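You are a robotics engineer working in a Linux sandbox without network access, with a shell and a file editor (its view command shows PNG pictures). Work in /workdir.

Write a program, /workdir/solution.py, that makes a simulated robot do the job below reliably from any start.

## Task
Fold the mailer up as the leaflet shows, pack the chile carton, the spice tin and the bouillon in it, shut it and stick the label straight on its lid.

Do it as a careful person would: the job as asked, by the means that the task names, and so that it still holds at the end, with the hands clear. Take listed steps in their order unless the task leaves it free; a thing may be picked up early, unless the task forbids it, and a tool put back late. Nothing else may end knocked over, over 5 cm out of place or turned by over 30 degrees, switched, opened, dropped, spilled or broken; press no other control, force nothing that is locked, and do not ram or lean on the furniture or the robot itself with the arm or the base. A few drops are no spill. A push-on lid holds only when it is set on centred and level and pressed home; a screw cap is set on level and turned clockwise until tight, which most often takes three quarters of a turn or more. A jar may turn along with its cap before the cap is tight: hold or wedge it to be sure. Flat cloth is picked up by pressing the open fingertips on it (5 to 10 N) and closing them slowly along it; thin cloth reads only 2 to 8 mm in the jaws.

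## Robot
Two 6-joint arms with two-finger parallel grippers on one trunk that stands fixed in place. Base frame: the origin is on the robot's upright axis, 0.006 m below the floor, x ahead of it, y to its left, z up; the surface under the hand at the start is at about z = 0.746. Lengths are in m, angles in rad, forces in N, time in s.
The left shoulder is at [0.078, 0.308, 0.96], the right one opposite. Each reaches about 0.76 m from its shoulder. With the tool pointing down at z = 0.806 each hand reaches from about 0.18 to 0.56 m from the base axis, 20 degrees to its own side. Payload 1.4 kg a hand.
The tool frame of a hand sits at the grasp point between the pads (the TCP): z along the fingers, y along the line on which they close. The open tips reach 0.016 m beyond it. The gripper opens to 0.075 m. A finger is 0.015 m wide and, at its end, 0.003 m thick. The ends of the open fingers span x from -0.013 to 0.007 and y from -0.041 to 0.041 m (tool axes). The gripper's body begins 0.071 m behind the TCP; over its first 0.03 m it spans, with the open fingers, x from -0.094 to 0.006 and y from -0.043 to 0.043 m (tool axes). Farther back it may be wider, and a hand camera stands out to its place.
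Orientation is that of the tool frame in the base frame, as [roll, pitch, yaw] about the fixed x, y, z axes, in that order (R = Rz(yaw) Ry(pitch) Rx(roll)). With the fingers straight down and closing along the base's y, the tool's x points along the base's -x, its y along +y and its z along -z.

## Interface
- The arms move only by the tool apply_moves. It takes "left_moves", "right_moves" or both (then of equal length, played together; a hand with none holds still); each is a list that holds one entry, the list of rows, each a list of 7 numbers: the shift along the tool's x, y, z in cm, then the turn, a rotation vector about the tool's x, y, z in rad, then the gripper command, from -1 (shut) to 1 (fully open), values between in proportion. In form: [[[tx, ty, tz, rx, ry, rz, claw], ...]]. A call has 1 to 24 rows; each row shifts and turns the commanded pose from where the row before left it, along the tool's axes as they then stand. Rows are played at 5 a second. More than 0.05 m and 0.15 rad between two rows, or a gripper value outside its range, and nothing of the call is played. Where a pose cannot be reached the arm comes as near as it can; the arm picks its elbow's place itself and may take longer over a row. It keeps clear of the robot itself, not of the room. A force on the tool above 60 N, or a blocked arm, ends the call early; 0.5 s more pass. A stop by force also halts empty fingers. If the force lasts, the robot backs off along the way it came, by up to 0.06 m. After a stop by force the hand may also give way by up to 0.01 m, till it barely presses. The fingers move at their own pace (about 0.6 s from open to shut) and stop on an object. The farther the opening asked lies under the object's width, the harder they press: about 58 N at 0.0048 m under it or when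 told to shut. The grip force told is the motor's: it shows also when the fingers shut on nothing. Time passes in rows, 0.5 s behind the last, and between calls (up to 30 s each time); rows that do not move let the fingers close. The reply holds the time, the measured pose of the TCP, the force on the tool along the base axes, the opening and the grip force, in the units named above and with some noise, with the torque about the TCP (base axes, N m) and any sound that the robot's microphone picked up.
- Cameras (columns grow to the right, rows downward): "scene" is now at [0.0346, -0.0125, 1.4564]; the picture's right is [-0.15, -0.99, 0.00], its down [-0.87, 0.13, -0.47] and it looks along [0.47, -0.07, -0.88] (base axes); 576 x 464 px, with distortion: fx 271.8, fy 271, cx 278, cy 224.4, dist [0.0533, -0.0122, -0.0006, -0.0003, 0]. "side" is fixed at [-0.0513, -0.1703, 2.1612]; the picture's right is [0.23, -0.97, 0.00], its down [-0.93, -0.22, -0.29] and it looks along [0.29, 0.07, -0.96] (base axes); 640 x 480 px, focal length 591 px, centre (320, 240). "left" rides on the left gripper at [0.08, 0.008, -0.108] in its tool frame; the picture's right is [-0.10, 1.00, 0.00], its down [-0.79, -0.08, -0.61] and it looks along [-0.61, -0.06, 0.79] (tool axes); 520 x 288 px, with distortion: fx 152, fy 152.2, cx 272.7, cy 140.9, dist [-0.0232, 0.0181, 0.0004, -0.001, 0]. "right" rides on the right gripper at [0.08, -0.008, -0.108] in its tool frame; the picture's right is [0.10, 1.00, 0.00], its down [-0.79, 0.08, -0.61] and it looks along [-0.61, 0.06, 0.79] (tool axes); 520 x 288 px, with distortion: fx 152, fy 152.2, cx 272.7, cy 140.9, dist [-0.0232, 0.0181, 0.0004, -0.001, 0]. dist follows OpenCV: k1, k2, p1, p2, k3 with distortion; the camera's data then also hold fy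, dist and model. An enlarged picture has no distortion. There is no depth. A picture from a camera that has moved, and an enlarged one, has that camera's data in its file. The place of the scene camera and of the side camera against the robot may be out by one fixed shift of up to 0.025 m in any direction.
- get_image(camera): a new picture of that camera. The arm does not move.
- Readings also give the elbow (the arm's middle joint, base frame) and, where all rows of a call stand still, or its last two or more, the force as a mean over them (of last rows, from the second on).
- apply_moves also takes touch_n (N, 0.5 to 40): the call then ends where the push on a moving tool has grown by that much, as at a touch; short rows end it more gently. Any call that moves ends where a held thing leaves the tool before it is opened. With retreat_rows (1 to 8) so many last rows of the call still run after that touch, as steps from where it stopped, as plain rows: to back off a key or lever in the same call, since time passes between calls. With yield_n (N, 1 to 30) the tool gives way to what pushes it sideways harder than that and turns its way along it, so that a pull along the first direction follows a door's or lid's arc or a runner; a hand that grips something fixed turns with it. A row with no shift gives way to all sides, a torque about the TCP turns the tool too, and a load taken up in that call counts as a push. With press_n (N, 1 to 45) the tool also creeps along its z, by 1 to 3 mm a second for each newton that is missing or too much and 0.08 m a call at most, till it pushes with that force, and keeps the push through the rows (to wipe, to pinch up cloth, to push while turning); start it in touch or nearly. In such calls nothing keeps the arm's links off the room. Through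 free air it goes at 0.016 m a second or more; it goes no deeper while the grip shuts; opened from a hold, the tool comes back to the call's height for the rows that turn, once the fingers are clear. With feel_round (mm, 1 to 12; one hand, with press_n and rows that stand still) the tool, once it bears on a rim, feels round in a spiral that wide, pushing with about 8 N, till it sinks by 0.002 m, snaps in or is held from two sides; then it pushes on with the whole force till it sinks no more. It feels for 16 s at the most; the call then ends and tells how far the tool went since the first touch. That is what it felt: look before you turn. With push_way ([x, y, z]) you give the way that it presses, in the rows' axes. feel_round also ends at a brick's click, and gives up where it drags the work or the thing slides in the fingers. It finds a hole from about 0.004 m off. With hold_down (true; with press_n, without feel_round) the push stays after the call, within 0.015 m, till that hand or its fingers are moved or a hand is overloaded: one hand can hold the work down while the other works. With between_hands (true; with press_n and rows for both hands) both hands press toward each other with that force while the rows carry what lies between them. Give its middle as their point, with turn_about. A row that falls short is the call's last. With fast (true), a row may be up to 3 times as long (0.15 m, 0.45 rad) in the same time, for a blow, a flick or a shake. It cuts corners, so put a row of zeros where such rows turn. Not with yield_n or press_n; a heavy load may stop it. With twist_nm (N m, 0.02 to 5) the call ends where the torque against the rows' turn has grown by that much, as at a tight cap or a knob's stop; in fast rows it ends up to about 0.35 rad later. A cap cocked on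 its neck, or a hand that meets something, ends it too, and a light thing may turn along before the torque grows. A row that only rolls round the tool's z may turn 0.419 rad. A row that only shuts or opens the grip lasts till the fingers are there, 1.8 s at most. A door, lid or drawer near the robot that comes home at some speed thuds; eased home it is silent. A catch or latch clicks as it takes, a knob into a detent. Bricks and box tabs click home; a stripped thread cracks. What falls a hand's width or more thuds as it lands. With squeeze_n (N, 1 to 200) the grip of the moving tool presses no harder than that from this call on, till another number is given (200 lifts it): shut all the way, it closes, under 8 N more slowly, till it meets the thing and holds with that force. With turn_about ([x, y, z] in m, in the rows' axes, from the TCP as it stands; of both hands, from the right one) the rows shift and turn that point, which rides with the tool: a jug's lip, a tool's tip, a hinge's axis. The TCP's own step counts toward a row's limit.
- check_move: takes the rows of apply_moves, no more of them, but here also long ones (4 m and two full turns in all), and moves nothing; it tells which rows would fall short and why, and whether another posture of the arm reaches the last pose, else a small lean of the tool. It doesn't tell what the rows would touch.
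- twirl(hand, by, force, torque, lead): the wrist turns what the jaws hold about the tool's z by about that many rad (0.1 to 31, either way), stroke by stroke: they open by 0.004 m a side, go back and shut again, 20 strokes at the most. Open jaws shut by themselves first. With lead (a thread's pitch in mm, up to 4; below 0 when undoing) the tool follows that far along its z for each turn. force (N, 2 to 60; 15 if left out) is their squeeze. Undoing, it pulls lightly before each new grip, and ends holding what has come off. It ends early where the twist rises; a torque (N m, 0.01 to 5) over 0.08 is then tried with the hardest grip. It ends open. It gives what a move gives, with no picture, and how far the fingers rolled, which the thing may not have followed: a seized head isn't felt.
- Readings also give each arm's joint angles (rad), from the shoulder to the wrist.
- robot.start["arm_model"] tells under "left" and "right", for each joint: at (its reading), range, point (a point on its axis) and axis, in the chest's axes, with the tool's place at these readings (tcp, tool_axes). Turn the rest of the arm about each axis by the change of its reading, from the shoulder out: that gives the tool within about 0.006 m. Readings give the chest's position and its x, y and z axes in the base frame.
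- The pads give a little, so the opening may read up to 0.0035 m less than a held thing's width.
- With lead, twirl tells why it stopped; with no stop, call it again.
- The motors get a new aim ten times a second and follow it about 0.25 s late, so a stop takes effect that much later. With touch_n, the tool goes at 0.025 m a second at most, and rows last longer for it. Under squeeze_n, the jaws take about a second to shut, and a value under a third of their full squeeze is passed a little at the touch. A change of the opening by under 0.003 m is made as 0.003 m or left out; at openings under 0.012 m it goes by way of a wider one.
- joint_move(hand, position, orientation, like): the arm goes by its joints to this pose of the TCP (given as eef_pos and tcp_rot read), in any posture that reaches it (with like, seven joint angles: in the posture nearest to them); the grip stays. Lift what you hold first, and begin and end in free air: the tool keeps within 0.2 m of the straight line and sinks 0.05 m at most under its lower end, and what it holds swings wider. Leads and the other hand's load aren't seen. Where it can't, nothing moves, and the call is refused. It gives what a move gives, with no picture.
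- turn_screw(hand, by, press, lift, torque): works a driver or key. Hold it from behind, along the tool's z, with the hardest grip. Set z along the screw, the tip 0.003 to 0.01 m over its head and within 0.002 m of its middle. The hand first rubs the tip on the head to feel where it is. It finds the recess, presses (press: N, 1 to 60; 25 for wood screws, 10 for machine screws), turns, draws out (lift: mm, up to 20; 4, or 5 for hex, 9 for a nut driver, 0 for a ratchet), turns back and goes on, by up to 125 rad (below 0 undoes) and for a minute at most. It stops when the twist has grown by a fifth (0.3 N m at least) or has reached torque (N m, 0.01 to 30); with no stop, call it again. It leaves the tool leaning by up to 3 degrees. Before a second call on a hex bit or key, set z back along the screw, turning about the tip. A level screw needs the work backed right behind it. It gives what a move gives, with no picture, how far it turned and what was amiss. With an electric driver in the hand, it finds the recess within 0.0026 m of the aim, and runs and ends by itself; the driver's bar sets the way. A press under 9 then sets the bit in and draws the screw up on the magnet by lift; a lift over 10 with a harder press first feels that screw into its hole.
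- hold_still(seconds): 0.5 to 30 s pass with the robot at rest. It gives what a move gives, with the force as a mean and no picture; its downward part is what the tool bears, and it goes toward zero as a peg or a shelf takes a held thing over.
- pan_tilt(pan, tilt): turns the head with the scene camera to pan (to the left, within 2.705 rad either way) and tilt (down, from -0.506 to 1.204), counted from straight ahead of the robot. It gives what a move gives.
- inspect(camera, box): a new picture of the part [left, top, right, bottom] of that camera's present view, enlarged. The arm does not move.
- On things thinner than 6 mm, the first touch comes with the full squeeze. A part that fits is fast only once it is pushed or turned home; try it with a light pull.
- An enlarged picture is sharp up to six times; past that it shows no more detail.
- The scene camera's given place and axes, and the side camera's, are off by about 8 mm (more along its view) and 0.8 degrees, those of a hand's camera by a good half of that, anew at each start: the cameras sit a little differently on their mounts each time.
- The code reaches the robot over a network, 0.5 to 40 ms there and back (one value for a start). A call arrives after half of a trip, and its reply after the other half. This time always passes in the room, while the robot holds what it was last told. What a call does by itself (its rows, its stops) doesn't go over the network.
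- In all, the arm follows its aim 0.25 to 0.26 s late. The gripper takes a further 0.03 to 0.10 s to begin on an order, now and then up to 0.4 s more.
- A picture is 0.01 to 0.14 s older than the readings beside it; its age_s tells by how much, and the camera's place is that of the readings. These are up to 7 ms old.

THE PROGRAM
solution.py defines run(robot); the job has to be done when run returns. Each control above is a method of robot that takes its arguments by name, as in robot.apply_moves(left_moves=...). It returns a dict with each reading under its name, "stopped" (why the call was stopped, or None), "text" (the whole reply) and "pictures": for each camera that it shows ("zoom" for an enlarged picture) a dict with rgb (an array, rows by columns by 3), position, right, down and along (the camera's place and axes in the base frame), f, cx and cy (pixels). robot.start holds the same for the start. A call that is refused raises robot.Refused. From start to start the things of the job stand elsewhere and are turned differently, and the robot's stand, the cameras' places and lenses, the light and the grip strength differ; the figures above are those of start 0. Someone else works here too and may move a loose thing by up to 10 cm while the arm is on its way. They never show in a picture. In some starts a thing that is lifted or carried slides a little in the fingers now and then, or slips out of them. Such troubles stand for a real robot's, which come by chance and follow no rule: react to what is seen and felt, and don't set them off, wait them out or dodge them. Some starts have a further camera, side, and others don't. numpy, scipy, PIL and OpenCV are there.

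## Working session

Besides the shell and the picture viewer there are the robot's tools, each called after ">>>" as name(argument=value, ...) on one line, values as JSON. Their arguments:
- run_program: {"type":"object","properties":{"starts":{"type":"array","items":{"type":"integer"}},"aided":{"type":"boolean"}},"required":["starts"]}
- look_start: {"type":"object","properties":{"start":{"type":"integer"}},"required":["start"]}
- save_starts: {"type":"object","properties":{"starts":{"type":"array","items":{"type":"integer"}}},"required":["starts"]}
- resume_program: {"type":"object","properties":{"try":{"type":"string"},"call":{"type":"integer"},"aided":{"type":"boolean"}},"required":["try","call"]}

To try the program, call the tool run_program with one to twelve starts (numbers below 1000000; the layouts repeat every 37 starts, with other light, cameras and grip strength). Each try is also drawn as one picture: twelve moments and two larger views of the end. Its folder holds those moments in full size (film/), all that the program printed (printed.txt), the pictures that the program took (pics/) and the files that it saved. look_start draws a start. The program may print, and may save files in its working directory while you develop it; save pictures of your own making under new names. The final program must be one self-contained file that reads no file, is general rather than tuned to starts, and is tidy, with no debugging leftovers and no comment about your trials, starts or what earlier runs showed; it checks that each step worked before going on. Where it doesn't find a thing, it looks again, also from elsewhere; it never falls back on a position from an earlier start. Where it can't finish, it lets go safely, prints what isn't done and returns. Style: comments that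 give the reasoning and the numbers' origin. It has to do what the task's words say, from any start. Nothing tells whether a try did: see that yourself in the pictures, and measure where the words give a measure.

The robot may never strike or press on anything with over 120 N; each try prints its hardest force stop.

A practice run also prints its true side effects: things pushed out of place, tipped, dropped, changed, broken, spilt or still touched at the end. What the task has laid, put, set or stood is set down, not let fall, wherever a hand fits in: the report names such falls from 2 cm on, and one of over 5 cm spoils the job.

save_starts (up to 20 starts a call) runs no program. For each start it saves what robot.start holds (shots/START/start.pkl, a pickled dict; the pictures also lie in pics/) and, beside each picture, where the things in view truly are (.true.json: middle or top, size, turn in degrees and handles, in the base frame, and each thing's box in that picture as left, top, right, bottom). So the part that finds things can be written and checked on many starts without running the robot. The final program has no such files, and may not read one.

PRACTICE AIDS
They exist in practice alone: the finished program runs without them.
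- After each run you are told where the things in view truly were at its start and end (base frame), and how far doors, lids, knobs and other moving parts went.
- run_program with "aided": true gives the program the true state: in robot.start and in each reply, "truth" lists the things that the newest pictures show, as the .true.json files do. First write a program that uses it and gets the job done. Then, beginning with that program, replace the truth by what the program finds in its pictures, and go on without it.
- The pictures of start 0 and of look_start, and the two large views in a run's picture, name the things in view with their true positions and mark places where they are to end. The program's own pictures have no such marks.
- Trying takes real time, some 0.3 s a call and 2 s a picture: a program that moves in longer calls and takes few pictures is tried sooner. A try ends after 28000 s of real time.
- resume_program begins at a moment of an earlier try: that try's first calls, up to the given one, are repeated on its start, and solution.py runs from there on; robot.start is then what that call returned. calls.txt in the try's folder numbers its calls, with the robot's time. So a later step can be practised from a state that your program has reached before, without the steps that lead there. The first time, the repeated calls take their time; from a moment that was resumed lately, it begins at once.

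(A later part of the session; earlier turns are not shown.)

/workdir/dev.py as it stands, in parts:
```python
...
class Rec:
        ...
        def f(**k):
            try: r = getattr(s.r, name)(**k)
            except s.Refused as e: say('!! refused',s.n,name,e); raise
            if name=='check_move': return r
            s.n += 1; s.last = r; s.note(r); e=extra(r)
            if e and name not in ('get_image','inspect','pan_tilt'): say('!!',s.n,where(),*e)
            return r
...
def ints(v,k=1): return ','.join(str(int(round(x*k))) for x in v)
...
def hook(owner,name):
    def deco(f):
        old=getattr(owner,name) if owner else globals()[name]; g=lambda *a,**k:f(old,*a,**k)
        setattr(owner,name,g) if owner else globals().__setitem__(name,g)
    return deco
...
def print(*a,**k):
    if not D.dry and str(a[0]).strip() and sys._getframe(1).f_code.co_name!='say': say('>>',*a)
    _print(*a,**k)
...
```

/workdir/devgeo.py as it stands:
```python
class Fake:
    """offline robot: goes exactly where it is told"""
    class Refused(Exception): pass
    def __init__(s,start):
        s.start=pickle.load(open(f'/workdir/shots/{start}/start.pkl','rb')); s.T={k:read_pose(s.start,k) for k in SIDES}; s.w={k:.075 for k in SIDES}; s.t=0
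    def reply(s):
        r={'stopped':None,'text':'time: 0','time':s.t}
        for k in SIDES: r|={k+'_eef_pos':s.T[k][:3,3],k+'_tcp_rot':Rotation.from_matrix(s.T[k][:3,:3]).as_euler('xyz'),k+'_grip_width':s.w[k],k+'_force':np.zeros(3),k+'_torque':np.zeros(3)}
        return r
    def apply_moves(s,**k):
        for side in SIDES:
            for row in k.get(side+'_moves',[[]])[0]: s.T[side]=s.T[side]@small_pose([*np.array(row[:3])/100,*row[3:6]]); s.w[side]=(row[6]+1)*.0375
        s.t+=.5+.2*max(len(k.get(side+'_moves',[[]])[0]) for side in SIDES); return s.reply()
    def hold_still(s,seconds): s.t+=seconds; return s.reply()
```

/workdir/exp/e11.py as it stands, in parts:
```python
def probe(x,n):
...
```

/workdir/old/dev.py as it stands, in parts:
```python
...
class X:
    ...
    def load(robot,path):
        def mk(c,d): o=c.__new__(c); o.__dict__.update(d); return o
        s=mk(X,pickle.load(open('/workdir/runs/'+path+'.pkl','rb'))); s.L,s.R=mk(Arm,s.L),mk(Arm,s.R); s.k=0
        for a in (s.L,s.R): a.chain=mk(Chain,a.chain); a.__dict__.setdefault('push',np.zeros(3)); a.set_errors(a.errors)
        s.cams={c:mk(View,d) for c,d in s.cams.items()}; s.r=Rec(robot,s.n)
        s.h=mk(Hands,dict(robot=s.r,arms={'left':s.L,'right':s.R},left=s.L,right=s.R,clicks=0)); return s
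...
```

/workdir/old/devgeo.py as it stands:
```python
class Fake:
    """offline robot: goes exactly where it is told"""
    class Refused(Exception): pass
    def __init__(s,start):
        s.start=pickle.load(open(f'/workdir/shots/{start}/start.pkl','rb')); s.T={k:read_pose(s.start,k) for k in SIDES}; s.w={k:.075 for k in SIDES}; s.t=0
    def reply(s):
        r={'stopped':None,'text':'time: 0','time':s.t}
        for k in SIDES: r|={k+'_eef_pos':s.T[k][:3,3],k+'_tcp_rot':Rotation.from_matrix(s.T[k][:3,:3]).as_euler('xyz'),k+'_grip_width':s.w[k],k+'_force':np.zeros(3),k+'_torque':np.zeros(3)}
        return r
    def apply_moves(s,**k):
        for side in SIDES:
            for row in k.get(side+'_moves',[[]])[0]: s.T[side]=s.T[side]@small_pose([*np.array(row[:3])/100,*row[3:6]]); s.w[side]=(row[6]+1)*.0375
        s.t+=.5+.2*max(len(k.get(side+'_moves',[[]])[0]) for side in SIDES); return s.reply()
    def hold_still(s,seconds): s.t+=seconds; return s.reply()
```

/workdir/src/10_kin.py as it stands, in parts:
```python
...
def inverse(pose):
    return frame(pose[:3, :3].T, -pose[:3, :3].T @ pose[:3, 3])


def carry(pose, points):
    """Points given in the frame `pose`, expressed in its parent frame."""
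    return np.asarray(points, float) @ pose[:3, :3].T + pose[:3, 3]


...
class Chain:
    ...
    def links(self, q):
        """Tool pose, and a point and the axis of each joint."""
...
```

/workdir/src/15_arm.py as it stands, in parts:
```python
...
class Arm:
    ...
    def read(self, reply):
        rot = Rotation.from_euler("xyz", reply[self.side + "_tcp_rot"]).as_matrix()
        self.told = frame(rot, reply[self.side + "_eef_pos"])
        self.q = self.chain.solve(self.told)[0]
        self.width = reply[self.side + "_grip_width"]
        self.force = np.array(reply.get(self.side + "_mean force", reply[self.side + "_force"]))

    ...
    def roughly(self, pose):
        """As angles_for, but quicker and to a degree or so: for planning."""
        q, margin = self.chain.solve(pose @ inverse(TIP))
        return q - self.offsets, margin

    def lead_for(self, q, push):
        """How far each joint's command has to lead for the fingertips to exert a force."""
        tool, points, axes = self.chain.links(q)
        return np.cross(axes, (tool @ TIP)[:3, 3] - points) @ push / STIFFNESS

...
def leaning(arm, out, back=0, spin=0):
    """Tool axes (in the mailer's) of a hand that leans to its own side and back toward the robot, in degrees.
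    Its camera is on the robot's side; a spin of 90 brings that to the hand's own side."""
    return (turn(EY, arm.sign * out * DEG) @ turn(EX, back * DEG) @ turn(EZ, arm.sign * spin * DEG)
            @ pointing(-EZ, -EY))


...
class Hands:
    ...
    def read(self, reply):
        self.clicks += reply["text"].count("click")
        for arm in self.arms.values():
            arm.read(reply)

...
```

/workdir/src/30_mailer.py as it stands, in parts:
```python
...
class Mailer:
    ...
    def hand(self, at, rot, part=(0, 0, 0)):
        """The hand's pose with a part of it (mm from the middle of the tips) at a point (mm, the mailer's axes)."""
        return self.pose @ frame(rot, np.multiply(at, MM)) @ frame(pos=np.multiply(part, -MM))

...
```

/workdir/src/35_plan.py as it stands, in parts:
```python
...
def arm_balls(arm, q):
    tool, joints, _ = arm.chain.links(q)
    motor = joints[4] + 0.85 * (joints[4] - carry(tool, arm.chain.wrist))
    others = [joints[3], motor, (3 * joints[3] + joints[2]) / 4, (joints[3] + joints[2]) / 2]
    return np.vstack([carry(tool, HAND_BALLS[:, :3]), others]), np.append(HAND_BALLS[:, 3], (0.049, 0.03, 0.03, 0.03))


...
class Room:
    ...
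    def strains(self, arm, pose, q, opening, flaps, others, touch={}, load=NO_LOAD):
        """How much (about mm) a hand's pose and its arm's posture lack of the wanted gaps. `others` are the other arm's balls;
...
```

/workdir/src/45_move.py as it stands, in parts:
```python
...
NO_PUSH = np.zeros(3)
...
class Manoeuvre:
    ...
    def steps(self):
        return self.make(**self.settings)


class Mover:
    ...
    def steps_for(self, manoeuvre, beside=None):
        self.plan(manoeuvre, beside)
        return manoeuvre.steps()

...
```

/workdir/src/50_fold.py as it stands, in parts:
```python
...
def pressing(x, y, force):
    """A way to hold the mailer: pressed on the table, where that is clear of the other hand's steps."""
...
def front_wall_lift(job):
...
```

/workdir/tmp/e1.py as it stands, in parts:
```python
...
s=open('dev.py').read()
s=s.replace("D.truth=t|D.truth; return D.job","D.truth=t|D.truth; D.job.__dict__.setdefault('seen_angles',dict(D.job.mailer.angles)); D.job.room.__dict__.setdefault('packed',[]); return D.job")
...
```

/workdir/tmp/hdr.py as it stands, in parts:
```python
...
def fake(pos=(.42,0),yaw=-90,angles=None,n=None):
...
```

```bash
cd /workdir && W=230 ./lq 2 140 175
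```

```text
141 insist r211,16,74 e0,3,0 f0,0,-1 |
147 slide_blank l-223,-12,11 e3,1,1 f0,0,1 r223,-12,11 e2,0,-2 f0,0,1 |
151 slide_blank l-223,-12,2 e0,-2,1 f0,0,6 r223,-12,2 e0,-1,2 f0,-1,6 |
152 slide_blank l-218,-12,11 e0,-1,0 f-4,0,-2 w33.3/2 r218,-12,11 e-4,-3,-2 f4,0,-2 w34.4/2 | MAI410,91,735/-90/0 Lo2.1 Ro2.3
153 slide_blank l-219,-12,11 e2,-1,1 f-3,0,-1 r217,-16,11 e-3,-2,1 f3,3,-1 w34.4/2 | MAI409,91,735/-91/0
154 slide_blank l-231,-12,44 e-1,2,-1 f0,0,-1 r229,-16,44 e-2,1,-1 f-1,0,-1 | MAI409,91,735/-90/0 Lo0.3 Ro0.8
155 insist l-230,-12,74 e-2,1,2 f0,0,-3 |
157 insist r230,-12,74 e-2,2,0 f-1,0,-2 |
161 hold l10,28,3 e1,3,2 f-1,-3,2 | MAI410,89,735/-90/0
162 hold l10,28,3 e-2,0,-9 f0,4,27 |
164 attempt travel | MAI409,90,735/-90/0
165 prise_and_fold r29,-113,2 e0,2,3 f3,-9,2 w34.8/4 |
!! 166 prise_and_fold right hand out of reach, approached as far as the arm can: row 2 (row 2: the arm would meet the other arm; short by 0.012 m and 0.017 rad)
168 prise_and_fold l8,27,3 e-2,-1,-9 f1,4,26 |
168 prise_and_fold r29,-110,5 e1,-2,0 f0,-1,0 |
>> While trying to fold the front wall: out of reach.
169 insist r29,-110,35 e-3,0,-2 f0,0,-1 |
!! 170 insist right hand out of reach, approached as far as the arm can: row 1 (row 1: the arm would meet the other arm; short by 0.015 m and 0.052 rad)
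172 insist l8,27,3 e-2,-1,-9 f1,4,26 |
172 insist r40,-98,40 e1,1,0 f0,0,0 |
FAIL Trouble('out of reach') withdraw:1210 park:1201 travel:1188 move:1222 move_both:1219
```

```bash
cd /workdir && W=170 ./lq 3 115 260 | grep -v "recheck\|insist [lr]" | head -90
```

```text
== getting_ready call 115 t130 cpu10
place 41,0,-88
128 picked_up l-285,97,6 e0,-1,1 f0,0,1 |
129 picked_up l-285,97,6 e0,-1,1 f0,0,2 w47.7/12 |
130 picked_up l-285,97,31 e-1,-4,-4 f0,0,-2 w47.7/12 |
132 set_aside l-518,123,5 e0,-3,1 f0,0,1 w47.7/12 |
133 set_aside l-518,123,90 e-2,2,-2 f1,0,-1 |
140 slide_blank l-223,14,11 e0,-1,0 f0,0,1 r132,81,11 e1,-1,-2 f1,0,1 |
143 slide_blank l-223,14,2 e-1,-3,1 f-2,0,6 r132,80,2 e1,-1,1 f0,0,7 |
144 slide_blank l-219,15,11 e4,-1,0 f-3,-1,-2 r127,80,11 e1,1,0 f4,2,-2 w72.5/2 | MAI265,-160,743/-106/0 Lo2.2 Rbe7
146 slide_blank l-411,49,11 e3,0,2 f-2,-4,1 r-104,221,11 e-4,1,4 f6,-3,0 w72.5/2 | MAI423,2,743/-87/0 Lt1.6 Li1.3 Rbe10
147 slide_blank l-421,43,44 e1,1,-1 f0,-1,-2 r-94,227,44 e-1,-2,-3 f1,1,-1 | MAI422,3,743/-87/0 Lo0.3 Rbe1.2
154 hold l2,27,3 e0,-1,2 f-1,-4,2 |
155 hold l2,27,3 e-3,-8,-15 f0,4,29 |
158 prise_and_fold r26,-113,2 e2,5,4 f2,-9,2 w34.7/3 |
159 prise_and_fold r28,-108,14 e1,1,-3 f0,-8,-3 w34.9/4 | F5
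160 prise_and_fold r26,-113,3 e2,4,2 f2,-8,3 w34.6/3 | F0.5
161 prise_and_fold r26,-105,33 e-13,27,17 f0,-1,-2 |
167 prise_and_fold r26,-78,50 e0,-1,1 f0,1,1 |
170 insist travel | MAI442,124,752/-80/4 B0.4 Lbe1.2
173 look 0.71 50.3,-47.3/1.1 F1+84 Lfe0-15
177 look 0.94 -2.3,-1.6/0.1 F1+10 Lfe0+9 Rfe0-7
187 making_room travel | Rfe1.3 Ro1.6
192 making_room travel | Rt1.2 Ri1.2
>> While trying to fold the front wall: the chile carton is not to be seen.
223 look 0.96 -4.4,4.7/-1.2 F1-4 Lfe0+11
```

```bash
cd /workdir && W=200 ./lg 3 160 176; ls runs/067_start3/ runs/067_start3/pics | tr '\n' ' ' | cut -c1-1500; sed -n 165,172p runs/067_start3/calls.txt | cut -c1-150
```

```text
160 prise_and_fold r26,-113,3 e2,4,2 f2,-8,3 w34.6/3 | F0.5
161 prise_and_fold r26,-105,33 e-13,27,17 f0,-1,-2 |
167 prise_and_fold r26,-78,50 e0,-1,1 f0,1,1 |
169 insist l2,27,33 e0,-2,-3 f0,4,-2 | MAI422,3,766/-87/9 B-1.0
170 insist travel | MAI442,124,752/-80/4 CAR394,354,751/133/0 B0.4 Lbe1.2
173 look 0.71 50.3,-47.3/1.1 F1+84 Lfe0-15
runs/067_start3/: calls.txt film film.png getting_ready.pkl lags.pkl log.txt look012.pkl look091.pkl look097.pkl look135.pkl look139.pkl look152.pkl look156.pkl look173.pkl look177.pkl look223.pkl look269.pkl look315.pkl pics printed.txt s01.png solution.py  runs/067_start3/pics: 000_left.json 000_left.png 000_right.json 000_right.png 000_scene.json 000_scene.png 000_side.json 000_side.png 004_scene.json 004_scene.png 005_scene.json 005_scene.png 006_right.json 006_right.png 007_scene.json 007_scene.png 008_left.json 008_left.png 009_zoom.json 009_zoom.png 010_right.json 010_right.png 011_zoom.json 011_zoom.png 012_zoom.json 012_zoom.png 013_left.json 013_left.png 015_left.json 015_left.png 018_left.json 018_left.png 020_left.json 020_left.png 023_left.json 023_left.png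 025_left.json 025_left.png 027_left.json 027_left.png 030_left.json 030_left.png 032_left.json 032_left.png 034_left.json 034_left.png 037_left.json 037_left.png 039_left.json 039_left.png 042_left.json 042_left.png 044_left.json 044_left.png 048_left.json 048_left.png 051_left.json 051_left.png 053_left.json 053_left.png 055_left.json 055_left.png 058_left.json 058_left.png 061_right.json 061_right.png 063_right.json 063_right.png 065_right.json 065_right.png 068_right.json 068_right.png 070_right.json 070_right.png 072_right.json 072_right.png 075_right.json 075_right.png 077_right.json 077_right.png 079_right.json 079_right.png 082_right.json 082_right.png 084_right.json 084_right.png 086_right.json 086_rig
165 238.2 s apply_moves
166 243.6 s apply_moves
167 244.7 s apply_moves
168 249.9 s apply_moves
169 252.0 s apply_moves
170 255.2 s apply_moves
171 255.2 s inspect
172 255.2 s inspect
```

```bash
cd /workdir && cat tmp/hdr.py tmp/off.py dry | cut -c1-260; for s in 1 4 5 7 8 9; do echo "# $s"; W=140 ./lq $s 100 240 | grep "prise_and_fold\| hold \|^plan\|insist l.*MAI" | head -16; done
```

```text
import glob,os
os.chdir('/workdir'); os.environ['OMP_NUM_THREADS']=os.environ['OPENBLAS_NUM_THREADS']='1'
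exec(compile(''.join(open(f).read() for f in sorted(glob.glob('src/[0-9]*.py'))+['dev.py','devgeo.py','tmp/lay.py']),'solution.py','exec'))
D.dry=True
LF={n:(T[0] if isinstance(T,tuple) else T) for n,T in (lambda L:L.items() if isinstance(L,dict) else enumerate(L))(pickle.load(open('tmp/leaflets.pkl','rb')))}
def _look(s,expected={}): s.mailer.angles|=expected
Job.look=_look; Job.find=lambda s,n:None; Job.recheck=lambda *a:where()!="bring_label"; Job.has_moved=lambda *a,**k:False
Eyes.view=lambda *a,**k:None
def fit_pack(v,n,b,free=0): return 1,b.pose
BOX={'front wall':87,'back wall':87}
for s in SIDES: BOX|={s+' front ear':90,s+' back ear':90,s+' outer wall':90,s+' wall top':90,s+' inner wall':90}
def fake(pos=(.42,0),yaw=-90,angles=None,n=None):
    j=D.job=Job(Rec(Fake(31))); j.room.slack=0; z=.74
    if n is not None:
        L=layout(n); z=L['mailer']['centre'][2]
        if pos is None: pos,yaw=L['mailer']['centre'][:2],L['mailer']['yaw']
        P=lambda k:frame(turn(EZ,L[k]['yaw']*DEG),L[k]['centre'])
        j.room.things={k:Block(P(k),PACKS[k]) for k in PACKS}|{'label feeder':Feeder(P('label')@inverse(LABEL_ON_FEEDER),FEEDER_SIZE),'leaflet':Block(LF[n]@LEAFLET_FACE@frame(pos=(0,.15,-.04)),(.43,.31,.1))}
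    j.mailer.pose=on_table(*pos,yaw*DEG,z); j.mailer.angles|=angles or {}; j.room.table=z-.0015
    j.hands.move({a:Step(j.rest_pose(a),opening=0) for a in (j.left,j.right)},by_joints=True); return j
def bare_table(j,arm):
    T=inverse(j.room.things['leaflet'].pose@inverse(LEAFLET_FACE@frame(pos=(0,.15,-.04)))); y=j.room.things['leaflet'].pose[1,3]
    return lambda P:bool(np.all((P[:,1]<y+.95)&(P[:,1]>y-.2)&(P[:,0]>.2)))

@hook(Hands,'read')
def _(old,s,r):
    old(s,r)
    for a in s.arms.values(): a.q=a.aim
import glob,os,json
os.chdir('/workdir'); os.environ['OMP_NUM_THREADS']=os.environ['OPENBLAS_NUM_THREADS']='1'
exec(compile(''.join(open(f).read() for f in sorted(glob.glob('src/[0-9]*.py'))+['dev.py']),'solution.py','exec'))
D.dry=True; D.keep=False
def ck(path):
    u=pickle.Unpickler(open('runs/'+path+'.pkl','rb')); u.persistent_load=lambda k:type('R',(),{'n':0})() if k=='robot' else globals()[k]
    D.job,n,D.M0,D.T0,D.truth=u.load(); return D.job
def pic(f):
    d=json.load(open(f[:-4]+'.json')); d['rgb']=np.array(Image.open(f).convert('RGB')); return d
def lookf(f):
    d,m,creases,unsure,true=pickle.load(open(f,'rb')); vs=[]
    for d in d if isinstance(d,list) else [d]:
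        v=View.__new__(View); v.__dict__=d; vs.append(v)
        v.rgb=(cv2.imdecode(d['rgb'],1)/(v.white+1)).astype(np.float32); v.open=cv2.imdecode(d['open'],0)/np.float32(255)
    return vs,Mailer(**m),creases,unsure,true and Mailer(**true)
def over(v,*masks):
    im=np.uint8(np.clip(v.rgb*210*(0.6+0.4*v.open[...,None]),0,255)).copy()
    for m,c in zip(masks,((255,0,0),(255,255,0),(0,0,255))): cv2.drawContours(im,cv2.findContours(np.uint8(m>.5),cv2.RETR_LIST,cv2.CHAIN_APPROX_NONE)[0],-1,c,1)
    return im
#!/bin/bash
# ./dry "list of layouts" "[phases]" : offline dry run on two cores
python3 tmp/dry.py "list($1)[0::2]" "$2" > tmp/d0.txt 2>&1 & python3 tmp/dry.py "list($1)[1::2]" "$2" > tmp/d1.txt 2>&1; wait; cat tmp/d0.txt tmp/d1.txt | sort -n -s -k1,1 | cut -c1-${W:-250}
# 1
143 hold l11,26,3 e0,0,1 f-1,-4,2 |
144 hold l11,26,3 e-4,-6,-11 f-4,1,30 | MAI411,19,744/-87/0
147 prise_and_fold r29,-113,2 e1,3,3 f3,-9,2 w34.2/3 |
148 prise_and_fold r30,-109,14 e0,1,-7 f0,-8,-3 w34.6/4 | F1.8
149 prise_and_fold r29,-113,3 e0,2,1 f3,-8,6 w34.2/3 | F-0.0
150 prise_and_fold r29,-105,33 e-9,26,14 f0,1,0 |
156 prise_and_fold r29,-78,50 e1,-2,-8 f0,0,1 |
158 insist l11,26,33 e0,-3,-4 f1,4,-2 | MAI409,20,766/-87/8 F1.4 B-1.4
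167 hold travel | B-0.2
168 hold l10,26,3 e0,0,1 f-1,-4,2 |
169 hold l10,26,3 e-4,-5,-11 f-3,2,31 | MAI404,28,744/-86/0
172 prise_and_fold r32,-113,2 e1,4,3 f2,-10,5 w34.6/4 |
173 prise_and_fold r32,-108,14 e0,1,-7 f-1,-8,-3 w34.6/4 | F2.4
174 prise_and_fold r32,-113,3 e0,3,1 f2,-9,5 w34.2/2 | F1.1
175 prise_and_fold r32,-105,33 e0,-3,-10 f1,-5,-4 w34.2/3 | F15
181 prise_and_fold r32,-78,49 e2,-23,-15 f0,-3,2 | F31
# 4
150 hold l13,26,3 e1,0,1 f-2,-4,2 |
151 hold l13,26,3 e-2,-9,-16 f4,5,26 |
154 prise_and_fold r26,-113,2 e0,9,3 f2,-8,1 w34.8/3 | MAI417,-44,737/-87/0
!! 155 prise_and_fold right hand out of reach, approached as far as the arm can: row 3 (row 3: the arm would meet the other arm; short by 0.
157 prise_and_fold l13,26,3 e-8,-5,-17 f1,5,27 |
157 prise_and_fold r26,-103,4 e1,-2,0 f0,-1,0 |
160 insist l13,26,33 e0,4,0 f1,4,0 | MAI418,-45,737/-87/0
170 hold l7,26,3 e1,3,3 f-1,-2,2 |
171 hold l7,26,3 e-4,-6,-18 f0,4,28 | MAI417,-45,737/-87/0
174 prise_and_fold r26,-113,2 e1,4,3 f1,-10,2 w34.9/4 |
175 prise_and_fold r27,-109,14 e0,0,-3 f0,-8,-3 w34.9/4 | F5
176 prise_and_fold r26,-113,3 e2,3,1 f2,-8,4 w34.8/3 | F0.8
177 prise_and_fold r26,-105,33 e2,-3,-7 f-1,-7,-5 w34.9/4 | F17
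183 prise_and_fold r26,-78,49 e1,0,-4 f-1,2,0 | F86 Lfe-13 Rfe-13
plan l lid_lift ahead=12 | table:11 chile carton:2 (1s)
204 hold travel | MAI407,-72,754/-92/13 B1.3 Lw3.6
# 5
141 hold l8,27,3 e1,2,2 f0,-4,1 |
142 hold l8,27,3 e-2,-3,-10 f-1,2,29 |
145 prise_and_fold r26,-113,2 e1,4,3 f4,-10,3 w34.8/4 |
146 prise_and_fold r27,-108,14 e0,1,-4 f0,-9,-3 w34.8/4 | F5
147 prise_and_fold r26,-113,3 e1,4,1 f2,-9,3 w34.6/3 | F1.0
148 prise_and_fold r26,-105,33 e1,-1,-5 f1,-4,-5 w34.4/2 | F20
154 prise_and_fold r26,-78,50 e1,-2,-3 f1,0,1 | F85 Lfe-11 Rfe-11
156 insist l8,27,33 e0,-1,1 f1,2,-2 | MAI405,43,767/-89/12 B-2.6 Lo1.3
plan l lid_lift ahead=18 | table:10 spice tin:5 (1s)
175 hold travel | MAI406,19,767/-89/14 Lo11 Ro2.3
176 hold r0,10,3 e-1,5,13 f6,-3,11 | MAI414,28,757/-90/11 B8 lid1.8 Lfe-18 Lo22 Lw11 Rfe-8
177 insist l-91,197,77 e-4,1,-10 f-2,5,-4 | MAI422,34,762/-92/15 Lo31
plan l lid_lift ahead=33 | table:10 spice tin:3 (1s)
217 hold travel | MAI400,19,767/-91/15 B1.4 Lfe-18 Lo23 Lw3.3
218 hold r0,10,3 e-3,5,14 f6,-4,11 | MAI408,27,756/-92/10 F81 B10 lid2.5 Lo39 Lw14
219 insist l-91,197,77 e-9,5,-10 f-2,4,-6 | MAI413,34,760/-93/13 F78 Lo50
# 7
172 hold l9,24,3 e2,0,2 f-2,-4,1 |
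173 hold l9,24,3 e-1,-6,-13 f-1,0,29 |
176 prise_and_fold r26,-113,2 e2,3,3 f2,-10,5 w34.5/4 |
!! 177 prise_and_fold right hand out of reach, approached as far as the arm can: row 2 (row 2: the arm would meet the other arm; short by 0.
179 prise_and_fold l9,24,3 e-1,-6,-13 f-1,1,29 |
179 prise_and_fold r28,-109,5 e0,-3,-1 f-1,-1,1 |
182 insist l9,24,33 e4,0,-2 f2,5,-1 | MAI414,-20,761/-88/8 B2.6 lid2.3
191 hold travel | B0.2 lid-0.3
192 hold l6,28,3 e4,1,4 f0,-3,1 |
193 hold l6,28,3 e2,-4,-13 f0,3,29 |
196 prise_and_fold r26,-113,2 e2,3,3 f3,-10,3 w34.5/4 |
!! 197 prise_and_fold right hand out of reach, approached as far as the arm can: row 1 (row 1: the arm would meet the other arm; short by 0.
199 prise_and_fold l6,28,3 e2,-4,-13 f0,2,29 |
199 prise_and_fold r28,-109,5 e0,-2,0 f-1,-2,4 |
212 hold l0,28,3 e4,-2,2 f-1,-4,1 |
213 hold l0,28,3 e1,-7,-13 f0,1,30 |
# 8
172 hold l12,28,3 e2,-1,2 f-1,-3,2 |
173 hold l12,28,3 e-1,-2,-7 f-1,3,31 |
180 insist l12,28,33 e2,-1,-1 f1,3,-1 | MAI401,156,747/-90/0 F1.2
190 hold l6,28,3 e1,1,2 f0,-3,3 |
191 hold l6,28,3 e-2,-1,-8 f-2,2,31 |
198 insist l6,28,33 e1,-4,-2 f-1,2,-1 | MAI396,156,768/-90/9 F2.6 B-1.2
208 hold l0,28,3 e0,0,2 f0,-3,2 | MAI390,159,747/-90/0
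209 hold l0,28,3 e-2,-2,-7 f-2,3,31 | MAI389,159,747/-90/0
216 insist l0,28,33 e1,-5,0 f-1,2,0 | MAI386,158,771/-90/10 F2.3 B-1.5
# 9
144 hold l1,27,3 e0,-1,2 f-1,-4,1 |
145 hold l1,27,3 e-1,-6,-11 f1,4,28 |
148 prise_and_fold r31,-113,2 e-2,3,3 f3,-10,3 w34.6/3 |
!! 149 prise_and_fold right hand out of reach, approached as far as the arm can: row 3 (row 3: the arm would meet the other arm; short by 0.
151 prise_and_fold l2,27,3 e-1,-6,-11 f1,4,28 | MAI417,66,742/-90/0
151 prise_and_fold r29,-109,5 e1,-3,0 f1,-2,0 |
156 insist l2,27,33 e-1,-4,-1 f1,2,0 | MAI414,67,765/-91/9 F1.5 B-1.6 Lfe1.7
165 hold travel | B-0.3
166 hold l4,28,3 e-1,1,2 f-1,-3,1 |
167 hold l4,28,3 e-2,-3,-10 f-1,5,28 |
170 prise_and_fold r33,-113,2 e0,4,3 f2,-10,2 w34.8/4 |
!! 171 prise_and_fold right hand out of reach, approached as far as the arm can: row 3 (row 3: the arm would meet the other arm; short by 0.
173 prise_and_fold l3,28,3 e-2,-3,-10 f0,4,29 | F2.9
173 prise_and_fold r33,-109,7 e1,-3,0 f1,-1,0 |
```

```bash
cd /workdir && for d in runs/05[4-9]_* runs/060_*; do echo "# $d: $(grep -h ' hold [lr]\|insist [lr].*MAI' $d/log.txt | sed 's/ \(CAR\|TIN\|BOU\)[-0-9,\/]*//g' | awk '/ hold /{h=$3" "$4" "$5} /insist/{print $1,h,$7}' | grep -v '/0$' | tr '\n' ';' | cut -c1-400)"; done; grep -h ' hold l' runs/060_*/log.txt | awk '$5 ~ /,[23][0-9]$/' | cut -c1-50 | head -12
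```

```text
# runs/054_start0: 
# runs/054_start27: 166 r0,0,3 e9,-7,-5 f4,0,23 MAI406,46,742/-94/2;315 l0,0,3 e-2,-8,-7 f-2,0,23 MAI408,50,758/-95/10;
# runs/054_start3: 
# runs/054_start31: 340 l0,0,3 e-5,-11,-9 f-2,-1,23 |;
# runs/055_start0: 
# runs/055_start27: 
# runs/055_start3: 
# runs/055_start31: 397 l12,-7,3 e-6,-10,-8 f-2,-1,24 MAI411,-27,760/-89/20;
# runs/056_start3: 
# runs/057_start0: 
# runs/057_start27: 
# runs/057_start3: 
# runs/057_start31: 
# runs/058_start3: 
# runs/059_start31: 
# runs/060_start1: 222 r0,0,3 e6,-9,-5 f3,-1,23 MAI404,15,751/-84/6;246 r0,0,3 e6,-8,-5 f3,-3,24 MAI405,10,749/-85/4;
# runs/060_start2: 
# runs/060_start3: 
# runs/060_start31: 
# runs/060_start4: 247 r0,0,3 e7,-3,-4 f5,-3,25 MAI406,-57,738/-94/1;
# runs/060_start6: 
158 hold l-23,18,3 e-6,-10,-11 f-3,1,33 | MAI407,1
142 hold l-12,13,3 e-2,-12,-12 f0,5,28 | MAI389,92
152 hold l-28,10,3 e-2,-13,-14 f1,5,29 |
175 hold l-28,10,3 e-2,-13,-15 f1,4,29 |
210 hold l-27,10,3 e-1,-12,-14 f1,4,29 |
233 hold l-27,10,3 e-3,-12,-14 f1,5,28 | MAI423,1,
144 hold l-15,13,3 e-3,-10,-14 f1,5,28 |
211 hold l-18,-7,3 e-6,-33,-12 f1,-3,30 | MAI405,2
227 hold l-24,-7,3 e-5,-12,-8 f-1,-1,22 |
270 hold l0,7,3 e-4,-8,-6 f-3,0,22 |
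163 hold l-22,10,3 e-5,-11,-15 f3,6,26 | MAI414,-3
163 hold l-20,29,3 e-6,-12,-10 f-3,2,32 |
```

```bash
cd /workdir && cat > tmp/t3.py <<'E'
exec(open('tmp/hdr.py').read())
@hook(Mover,'plan')
def _(old,s,m,beside=None):
    c=old(s,m,beside)
    if beside and m.arm is s.left:
        print({k:round(v) for k,v in m.settings.items()},round(c,1),{k:round(v) for k,v in s.strains(m.arm,m.steps(),m.touch,beside).items() if v>1})
        st=m.steps()[-1]; q=s.left.roughly(st.pose)[0]; A,ra=arm_balls(s.left,q+s.left.lead_for(q,st.push))
        print(' lead',s.left.lead_for(q,st.push).round(2))
        best=[]
        for i,b in enumerate(beside):
            q=s.right.roughly(b.pose)[0]; B,rb=arm_balls(s.right,q+s.right.lead_for(q,b.push))
            d=np.linalg.norm(A[:,None]-B,axis=-1)-ra[:,None]-rb; k=np.unravel_index(d.argmin(),d.shape); best.append((round(d.min()*1000),i,*map(int,k)))
        print(' ',best[3:7],sorted(best)[:2])
    return c
for pos,yaw in (((.41,.089),-90),((.417,-.044),-87),((.422,.003),-87)):
    j=fake(pos,yaw); f=front_wall_lift(j); steps=j.steps_for(f); print(f.settings)
    pressing((20,0,30),(10,-10,28),30)(j,j.left,steps)
    j=fake(pos,yaw); f=front_wall_lift(j); f.free['x']=(50,20,85); steps=j.steps_for(f)
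    pressing((0,-60,40),(10,-10,45),30)(j,j.left,steps)
E
python3 tmp/t3.py 2>&1 | grep -v "^plan\|travel" | cut -c1-220
```

```text
{'x': np.float64(26.0), 'ramp': np.float64(22.0), 'lean': np.float64(25.0)}
{'x': 8, 'y': 27, 'out': 51, 'back': -10, 'spin': 0} 0 {}
 lead [ 0.01  0.16  0.07 -0.09  0.43 -0.1 ]
  [(53, 3, 13, 11), (53, 4, 13, 11), (55, 5, 13, 11), (62, 6, 13, 11)] [(53, 3, 13, 11), (53, 4, 13, 11)]
{'x': -15, 'y': 13, 'out': 41, 'back': 3, 'spin': 0} 0 {}
 lead [ 0.01  0.15  0.09  0.1   0.34 -0.09]
  [(54, 3, 12, 11), (52, 4, 13, 11), (47, 5, 13, 11), (57, 6, 6, 2)] [(47, 5, 13, 11), (52, 4, 13, 11)]
{'x': np.float64(26.0), 'ramp': np.float64(22.0), 'lean': np.float64(25.0)}
{'x': 2, 'y': 28, 'out': 49, 'back': -12, 'spin': 0} 0 {}
 lead [ 0.02  0.19  0.1   0.08  0.41 -0.1 ]
  [(74, 3, 13, 11), (75, 4, 13, 11), (79, 5, 13, 11), (78, 6, 13, 11)] [(74, 3, 13, 11), (75, 4, 13, 11)]
{'x': -25, 'y': 10, 'out': 41, 'back': 3, 'spin': 0} 0 {}
 lead [ 0.02  0.18  0.11  0.26  0.28 -0.09]
  [(71, 3, 10, 3), (70, 4, 10, 3), (70, 5, 10, 3), (84, 6, 10, 3)] [(70, 4, 10, 3), (70, 5, 10, 3)]
{'x': np.float64(26.0), 'ramp': np.float64(22.0), 'lean': np.float64(25.0)}
{'x': 2, 'y': 27, 'out': 51, 'back': -10, 'spin': 0} 0 {}
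 lead [ 0.02  0.18  0.09  0.05  0.42 -0.1 ]
  [(62, 3, 13, 11), (63, 4, 13, 11), (66, 5, 13, 11), (67, 6, 13, 11)] [(62, 3, 13, 11), (63, 4, 13, 11)]
{'x': -20, 'y': 29, 'out': 41, 'back': 3, 'spin': 0} 0 {}
 lead [ 0.02  0.18  0.1   0.21  0.31 -0.09]
  [(74, 3, 6, 2), (73, 4, 10, 3), (72, 5, 10, 3), (77, 6, 6, 2)] [(72, 5, 10, 3), (73, 4, 10, 3)]
```

```bash
cd /workdir; cat > tmp/t3.py <<'E'
exec(open('tmp/hdr.py').read())
@hook(Mover,'plan')
def _(old,s,m,beside=None):
    c=old(s,m,beside)
    if beside and m.arm is s.left:
        print({k:round(v) for k,v in m.settings.items()},round(c,1))
        st=m.steps()[-1]
        for la in (0,1):
          q=s.left.roughly(st.pose)[0]; A,ra=arm_balls(s.left,q+la*s.left.lead_for(q,st.push))
          for lb in (0,1):
            best=[]
            for i,b in enumerate(beside):
                q=s.right.roughly(b.pose)[0]; B,rb=arm_balls(s.right,q+lb*s.right.lead_for(q,b.push))
                d=np.linalg.norm(A[:,None]-B,axis=-1)-ra[:,None]-rb; k=np.unravel_index(d.argmin(),d.shape); best.append((round(d.min()*1000),i,*map(int,k)))
            print(' ',la,lb,best[0],best[4:6],sorted(best)[:1])
    return c
for pos,yaw in (((.41,.089),-90),((.417,-.044),-87),((.401,.156),-90)):
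    j=fake(pos,yaw); f=front_wall_lift(j); steps=j.steps_for(f)
    pressing((20,0,30),(10,-10,28),30)(j,j.left,steps)
E
python3 tmp/t3.py 2>&1 | grep -v "^plan\|travel" | cut -c1-220; W=260 ./lq 8 172 182; ls tmp/*.py | tr '\n' ' '
```

```text
{'x': 8, 'y': 27, 'out': 51, 'back': -10, 'spin': 0} 0
  0 0 (59, 0, 6, 3) [(52, 4, 6, 3), (51, 5, 6, 3)] [(41, 25, 0, 0)]
  0 1 (59, 0, 6, 3) [(25, 4, 6, 3), (27, 5, 6, 3)] [(25, 3, 6, 3)]
  1 0 (80, 0, 13, 11) [(72, 4, 13, 11), (72, 5, 13, 11)] [(72, 4, 13, 11)]
  1 1 (80, 0, 13, 11) [(53, 4, 13, 11), (55, 5, 13, 11)] [(53, 3, 13, 11)]
{'x': 2, 'y': 28, 'out': 49, 'back': -12, 'spin': 0} 0
  0 0 (65, 0, 6, 3) [(58, 4, 6, 3), (58, 5, 6, 3)] [(45, 25, 0, 0)]
  0 1 (65, 0, 6, 3) [(25, 4, 6, 3), (28, 5, 6, 3)] [(25, 4, 6, 3)]
  1 0 (93, 0, 13, 11) [(82, 4, 13, 11), (84, 5, 13, 11)] [(82, 3, 13, 11)]
  1 1 (93, 0, 13, 11) [(75, 4, 13, 11), (79, 5, 13, 11)] [(74, 3, 13, 11)]
{'x': 8, 'y': 25, 'out': 51, 'back': -10, 'spin': 0} 0
  0 0 (58, 0, 6, 3) [(50, 4, 6, 3), (50, 5, 6, 3)] [(40, 25, 0, 0)]
  0 1 (58, 0, 6, 3) [(24, 4, 6, 3), (27, 5, 6, 3)] [(24, 4, 6, 3)]
  1 0 (91, 0, 13, 11) [(82, 4, 6, 3), (83, 5, 13, 11)] [(77, 24, 13, 3)]
  1 1 (91, 0, 13, 11) [(59, 4, 13, 11), (59, 5, 13, 11)] [(59, 3, 13, 11)]
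172 hold l12,28,3 e2,-1,2 f-1,-3,2 |
173 hold l12,28,3 e-1,-2,-7 f-1,3,31 |
!! 175 attempt right hand out of reach, approached as far as the arm can: row 15 (row 15: the arm would meet the other arm; short by 0.04 m and 0.087 rad)
177 attempt l12,28,3 e-1,-2,-7 f-1,2,32 |
177 attempt r114,-48,77 e-1,-1,0 f0,0,0 |
>> While trying to fold the front wall: out of reach.
178 insist r114,-48,107 e-2,0,-3 f-1,0,-1 |
180 insist l12,28,33 e2,-1,-1 f1,3,-1 | MAI401,156,747/-90/0 F1.2
181 insist travel | Lfe1.2
tmp/S.py tmp/cal6.py tmp/col.py tmp/draw.py tmp/dry.py tmp/e1.py tmp/ed.py tmp/fitc.py tmp/fmap.py tmp/geo.py tmp/hdr.py tmp/lay.py tmp/mont.py tmp/off.py tmp/p.py tmp/q.py tmp/reg.py tmp/reg2.py tmp/reg3.py tmp/summ.py tmp/t.py tmp/t1.py tmp/t2.py tmp/t3.py tmp/t4.py tmp/top.py tmp/u.py 
```

```bash
cd /workdir && cat > tmp/t3.py <<'E'
exec(open('tmp/hdr.py').read())
j=fake((.41,.089),-90); f=front_wall_lift(j); steps=j.steps_for(f); M=inverse(j.mailer.pose)
def P(arm,pose,push):
    q=arm.roughly(pose)[0]; q=q+arm.lead_for(q,push); A,r=arm_balls(arm,q); print(arm.side,q.round(2),' '.join(f'{i}:{ints(carry(M,a),1000)}' for i,a in enumerate(A)), '| joints',*[ints(carry(M,a),1000) for a in arm.chain.links(q)[1]])
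L=j.mailer.hand((10,28,3),leaning(j.left,51,-10,0))
P(j.left,L,NO_PUSH); P(j.left,L,np.array([-4,0,-30])); P(j.right,steps[0].pose,NO_PUSH); P(j.right,steps[4].pose,steps[4].push)
print(j.left.chain.limits.T, j.left.chain.wrist)
E
python3 tmp/t3.py 2>&1 | cut -c1-420; head -c 1500 tmp/fitc.py
```

```text
left [0.19 1.14 1.29 0.76 0.67 0.09] 0:-2,32,13 1:-29,63,35 2:-61,119,36 3:-37,119,66 4:-72,55,49 5:-52,55,74 6:-109,-31,100 7:-99,17,91 8:-96,98,89 9:-130,106,116 10:-123,107,185 11:-110,176,108 12:-133,56,221 13:-142,6,258 | joints -211,-350,179 -207,-330,220 -162,-95,331 -123,107,185 -116,143,109 -96,98,89
left [ 0.2   1.3   1.36  0.67  1.1  -0.02] 0:-66,-16,-108 1:-78,18,-77 2:-98,77,-64 3:-65,73,-47 4:-111,16,-47 5:-83,12,-32 6:-136,-67,17 7:-123,-20,4 8:-111,59,-2 9:-129,72,37 10:-123,82,103 11:-111,139,16 12:-131,41,150 13:-139,0,197 | joints -211,-350,179 -207,-330,220 -156,-81,292 -123,82,103 -118,106,23 -111,60,-1
right [ 1.13  0.85  1.41  0.79  1.76 -0.45] 0:25,-122,49 1:0,-130,88 2:-50,-156,119 3:-50,-119,126 4:15,-154,124 5:15,-123,131 6:111,-148,171 7:61,-147,167 8:-19,-149,176 9:-20,-158,220 10:-13,-159,286 11:-85,-126,218 12:38,-184,313 13:90,-208,340 | joints 389,-350,179 371,-342,220 192,-257,395 -13,-159,286 -55,-140,215 -19,-149,177
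right [ 1.08  0.9   1.4   0.62  1.89 -0.5 ] 0:18,-68,37 1:-6,-83,75 2:-55,-113,102 3:-54,-77,117 4:10,-113,106 5:11,-83,118 6:108,-117,149 7:58,-114,147 8:-22,-116,159 9:-21,-133,201 10:-7,-137,265 11:-84,-96,209 12:42,-164,295 13:91,-190,325 | joints 389,-350,179 371,-341,220 189,-243,384 -7,-137,265 -55,-112,201 -22,-117,160
[[-2.5831 -1.5359  0.0349 -1.5359  0.0349 -2.0595]
 [ 3.0194  2.0595  3.0543  1.5359  3.1067  2.0595]] [-0.0441  0.     -0.1663]
from u import *
import sys; sys.path.insert(0,'/workdir')
from solution import *
half=[(0,-119),(5,-120),(9,-124),(10.5,-129.5),(100,-129.5),(100,-128),(138,-125),(162,-113),(162,-73),(159,-70.5),(166,-68),(166,-64),(235,-61)]
half=half+[(x,-y) for x,y in half[:3:-1]]+[(92,129.5),(92,133),(104,136),(115,144),(130,162),(146,187),(146,235),(92,253),(92,259),(86,259),(86,296),(84.5,303.7),(80,310),(73.7,314.5),(66,316),(0,316)]
half=np.array(half)/1000
def samples(half):
    X=[];N=[];I=[]
    for sg in (1,-1):
        for i,(a,b) in enumerate(zip(half,half[1:])):
            L=np.linalg.norm(b-a)
            if L<.011: continue
            n=np.array([(b-a)[1],-(b-a)[0]])/L
            for t in np.arange(.004,L-.003,.004)/L:
                p=a+(b-a)*t
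                if p[0]>.23 and .018<abs(p[1])<.052: continue
                X.append([sg*p[0],p[1],.0015]);N.append([sg*n[0],n[1],0]);I.append((i,t))
    return np.array(X),np.array(N),np.array(I)
def edges(v,X,N,reach):
    Tn=np.cross(N,EZ)
    u=v.project(X); t=v.project(X+Tn*1e-3)-u; n=np.c_[-t[:,1],t[:,0]]; n/=np.linalg.norm(n,axis=1)[:,None]+1e-12
    n*=np.sign(((v.project(X+N*1e-3)-u)*n).sum(1))[:,None]
    s=np.arange(-reach-3,reach+3.1,.5)
    px=u[:,None]+s[None,:,None]*n[:,None]
    c=v.sample(px); g=c[...,1]-c[...,0]; ch=g/(c[...,1]+c[...,0]+8)
    sc=ch[:,:-12]-ch[:,12:]+ (ch[:,4:-8]-ch[:,8:-4])
    k=sc.argmax(1); r=np.arange(len(k))
    w=np.stack([g[r,k+j] for j in range(13)],1); hi=w[:,:2].mean(1); lo=w[:,-2:]
```

```bash
cd /workdir && grep -l probe exp/* tmp/*.py; tail -32 runs/020_start31/solution.py | cut -c1-220; cat tmp/col.py | cut -c1-200 | head -50; python3 -c "
import pickle,collections
P=pickle.load(open('runs/020_start31/probe.pkl','rb')); print(collections.Counter(('meet the other' in p[4],'meet' in p[4]) for p in P)); print([p[4] for p in P if 'meet the other' in p[4]][0][:500])"; sed -n '/^class Chain/,$p' src/10_kin.py
```

```text
exp/e11.py
tmp/t.py
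        for a in (L,R):
            sg=-a.sign; z=np.array([rng.uniform(-.5,1.2),-sg*rng.uniform(-.3,1.5),-1]); b=np.pi-sg*rng.uniform(-1.2,2.6)
            p=c+[rng.uniform(-.1,.1),sg*rng.uniform(-.01,.09),rng.uniform(-.05,.05)]
            if body: p=np.array([rng.uniform(.15,.38),sg*rng.uniform(-.1,.5),rng.uniform(.75,.95)])
            T[a]=frame(pointing(z,np.array([np.cos(b),np.sin(b),0])),p)
        if body: a=(L,R)[rng.integers(2)]; T[a]=frame(pointing(-EZ,-EX),[.3,-a.sign*.5,1.0])
        if min(a.chain.solve(T[a])[1] for a in T)<.08: continue
        cl={a:float(rng.choice([-1,1])) for a in T}
        try: r=x.r.r.check_move(left_moves=[[row(L.command,T[L],cl[L])]],right_moves=[[row(R.command,T[R],cl[R])]])
        except x.r.Refused as e: print(e); continue
        out.append((T[L],T[R],cl[L],cl[R],r['text']))
    pickle.dump(out,open('probe.pkl','wb'))
def run(robot):
    x=X.load(robot,'016_start31/up'); L,R,P=x.L,x.R,x.P; x.sync(); W=x.M[:3,:3]
    hr=lambda p:P(p,(-.15,.3,-1),(0,-1,0))
    x.go({R:hr((190,-95,80))}); x.h.grip({R:0})
    def at(a,r=54): return hr((100+r*np.cos(a*DEG),-92,r*np.sin(a*DEG)+2))
    A=lambda:x.ang('right front ear')
    x.go({R:[hr((180,-92,12)),at(12,58)]})
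    for a,t in ((50,8),(80,0),(80,8),(110,0),(110,8),(140,0),(140,8),(160,0),(160,8)):
        x.go({R:[at(b) for b in np.linspace(20,a,5)]},pace=.02); o=[a,t,A(),np.round(R.force@W)]
        if t: x.r.hold_still(seconds=t); o.append(A())
        x.go({R:[at(b) for b in np.linspace(a,14,4)[1:]]},pace=.03); print(*o,'->',A())
    x.go({R:[hr((160,-92,100)),hr((50,-92,100)),at(150)]})
    for a in (90,80,70,60,45,30):
        x.go({R:[at(b) for b in np.linspace(140,a,4)]},pace=.02); o=[a,A()]
        x.go({R:[at(b) for b in np.linspace(a,150,4)[1:]]},pace=.03); print(*o,'->',A())
    x.go({L:Step(L.goal,push=0*EZ,rows=3)})
    x.go({a:shifted(a.goal,.1*EZ) for a in (L,R)})
    x.go({a:frame(pointing(-EZ,-EX),[0.36,-a.sign*.3,0.92]) for a in (L,R)},by_joints=True)
    probe(x,1500)
    done()
exec(open('/workdir/tmp/box.py').read())
D={}
for n in range(37):
    st=pickle.load(open(f'shots/{n}/start.pkl','rb'))
    for c in ('scene','side','left','right'):
        v=View(st['pictures'][c]).balance()
        for t in json.load(open(f'shots/{n}/pics/000_{c}.true.json'))['things']:
            if t['name'] not in (*PACKS,'mailer lid') or 'box' not in t: continue
            b=[k for k in t if isinstance(t[k],list) and len(t[k])==4][0]; l,tp,r,bo=np.int32(t[b]); p=v.rgb[max(tp,0):bo,max(l,0):r]
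            if p.size<150: continue
            h=cv2.cvtColor(p/255,cv2.COLOR_RGB2HSV).reshape(-1,3); ref={'chile carton':8,'spice tin':110,'bouillon':45,'mailer lid':185}[t['name']]
            k=(np.abs(wrap(h[:,0]-ref,360))<35)&(h[:,1]>.25)
            if k.mean()>.25: D.setdefault((t['name'],c if c=='scene' else 'o'),[]).append([np.median(wrap(h[k,0]-ref,360))+ref,np.median(h[k,1]),np.median(h[k,2])*255/np.percentile(v.rgb[...,1],95)])
for k in sorted(D): print(k,len(D[k]),*[np.round(np.percentile(np.array(D[k])[:,i],[0,10,50,90,100]),0 if i==0 else 2) for i in range(3)])
Image.fromarray(np.vstack([np.hstack([cv2.resize(pickle.load(open(f'shots/{n}/start.pkl','rb'))['pictures']['scene']['rgb'],(288,232),interpolation=cv2.INTER_AREA) for n in r]) for r in ((0,3,6,11),(1
for n in range(0,37,4):
    st=pickle.load(open(f'shots/{n}/start.pkl','rb')); p=st['pictures']['scene']; print(np.round(p['position'],3),round(p['f']),st['head pan, tilt'],st['left_eef_pos'],st['right_eef_pos'])
Counter({(False, False): 1246, (True, True): 136, (False, True): 118})
left hand would fall short: row 1 (row 1: the arm would meet the other arm; short by 0.021 m and 0.052 rad; another posture of the arm reaches the last pose)
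right hand would fall short: row 1 (row 1: the arm would meet the other arm; short by 0.023 m and 0.017 rad; another posture of the arm reaches the last pose)
class Chain:
    """One arm's six joints, built from robot.start["arm_model"]."""

    USED = [0, 1, 3, 4, 5, 6]       # the model's third joint is a dummy
    # In this posture the upper arm is upright and the rest points straight ahead.
    HOME = np.array([0, 0, np.pi / 2, 0, np.pi / 2, 0])

    def __init__(self, model, chest):
        self.limits = np.array(model["range"])[self.USED]
        self.zero = np.array(model["at"])[self.USED]
        self.points = np.array(model["point"])[self.USED] + chest
        self.axes = np.array([unit(model["axis"][i]) for i in self.USED])
        tool = Rotation.from_matrix(np.array(model["tool_axes"]).T).as_matrix()
        self.tool = frame(tool, np.array(model["tcp"]) + chest)
        self.tool, self.points, self.axes = self.links(self.HOME)
        self.zero = self.HOME
        self.wrist = carry(inverse(self.tool), [self.points[4, 0], *self.points[5, 1:]])

    def links(self, q):
        """Tool pose, and a point and the axis of each joint."""
        rot, pos, points, axes = np.eye(3), np.zeros(3), [], []
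        for point, axis, angle in zip(self.points, self.axes, q - self.zero):
            points.append(rot @ point + pos)
            axes.append(rot @ axis)
            rot = rot @ turn(axis, angle)
            pos = points[-1] - rot @ point
        return frame(rot, pos) @ self.tool, np.array(points), np.array(axes)

    def pose(self, q):
        return self.links(q)[0]

    def solve(self, pose):
        """Elbow-up joint angles for a pose, and the least margin (rad) to a limit; below 0 is out of reach."""
        base, shoulder, elbow, pitch, yaw = self.points[:5]
        wrist = carry(pose, self.wrist)
        heading = np.arctan2(wrist[1] - base[1], wrist[0] - base[0])
        rot = turn(EZ, -heading) @ pose[:3, :3]
        dip, swing = np.arctan2(-rot[2, 2], rot[0, 2]), np.arcsin(np.clip(rot[1, 2], -1, 1))
        rest = turn(EZ, -swing) @ turn(EY, -dip) @ rot @ self.tool[:3, :3].T
        roll = np.arctan2(rest[2, 1], rest[1, 1])
        short = yaw[0] - pitch[0]
        out = np.hypot(*(wrist - base)[:2]) - (shoulder[0] - base[0]) - short * np.cos(dip)
        up = wrist[2] - shoulder[2] + short * np.sin(dip)
        upper, fore, span = elbow[2] - shoulder[2], np.linalg.norm(pitch - elbow), np.hypot(out, up)
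        cosine = (span ** 2 - upper ** 2 - fore ** 2) / (2 * upper * fore)
        bend = np.arccos(np.clip(cosine, -1, 1))
        lean = np.arctan2(out, up) - np.arctan2(fore * np.sin(bend), upper + fore * np.cos(bend))
        crook = bend + np.arctan2(pitch[2] - elbow[2], pitch[0] - elbow[0])
        q = np.array([heading * self.axes[0, 2], lean, crook, dip - lean - crook + np.pi / 2,
                      np.pi / 2 + swing * self.axes[4, 2], roll * self.axes[5, 0]])
        margin = min(np.min(q - self.limits[:, 0]), np.min(self.limits[:, 1] - q), 4 * (0.97 - cosine))
        return q, margin
```

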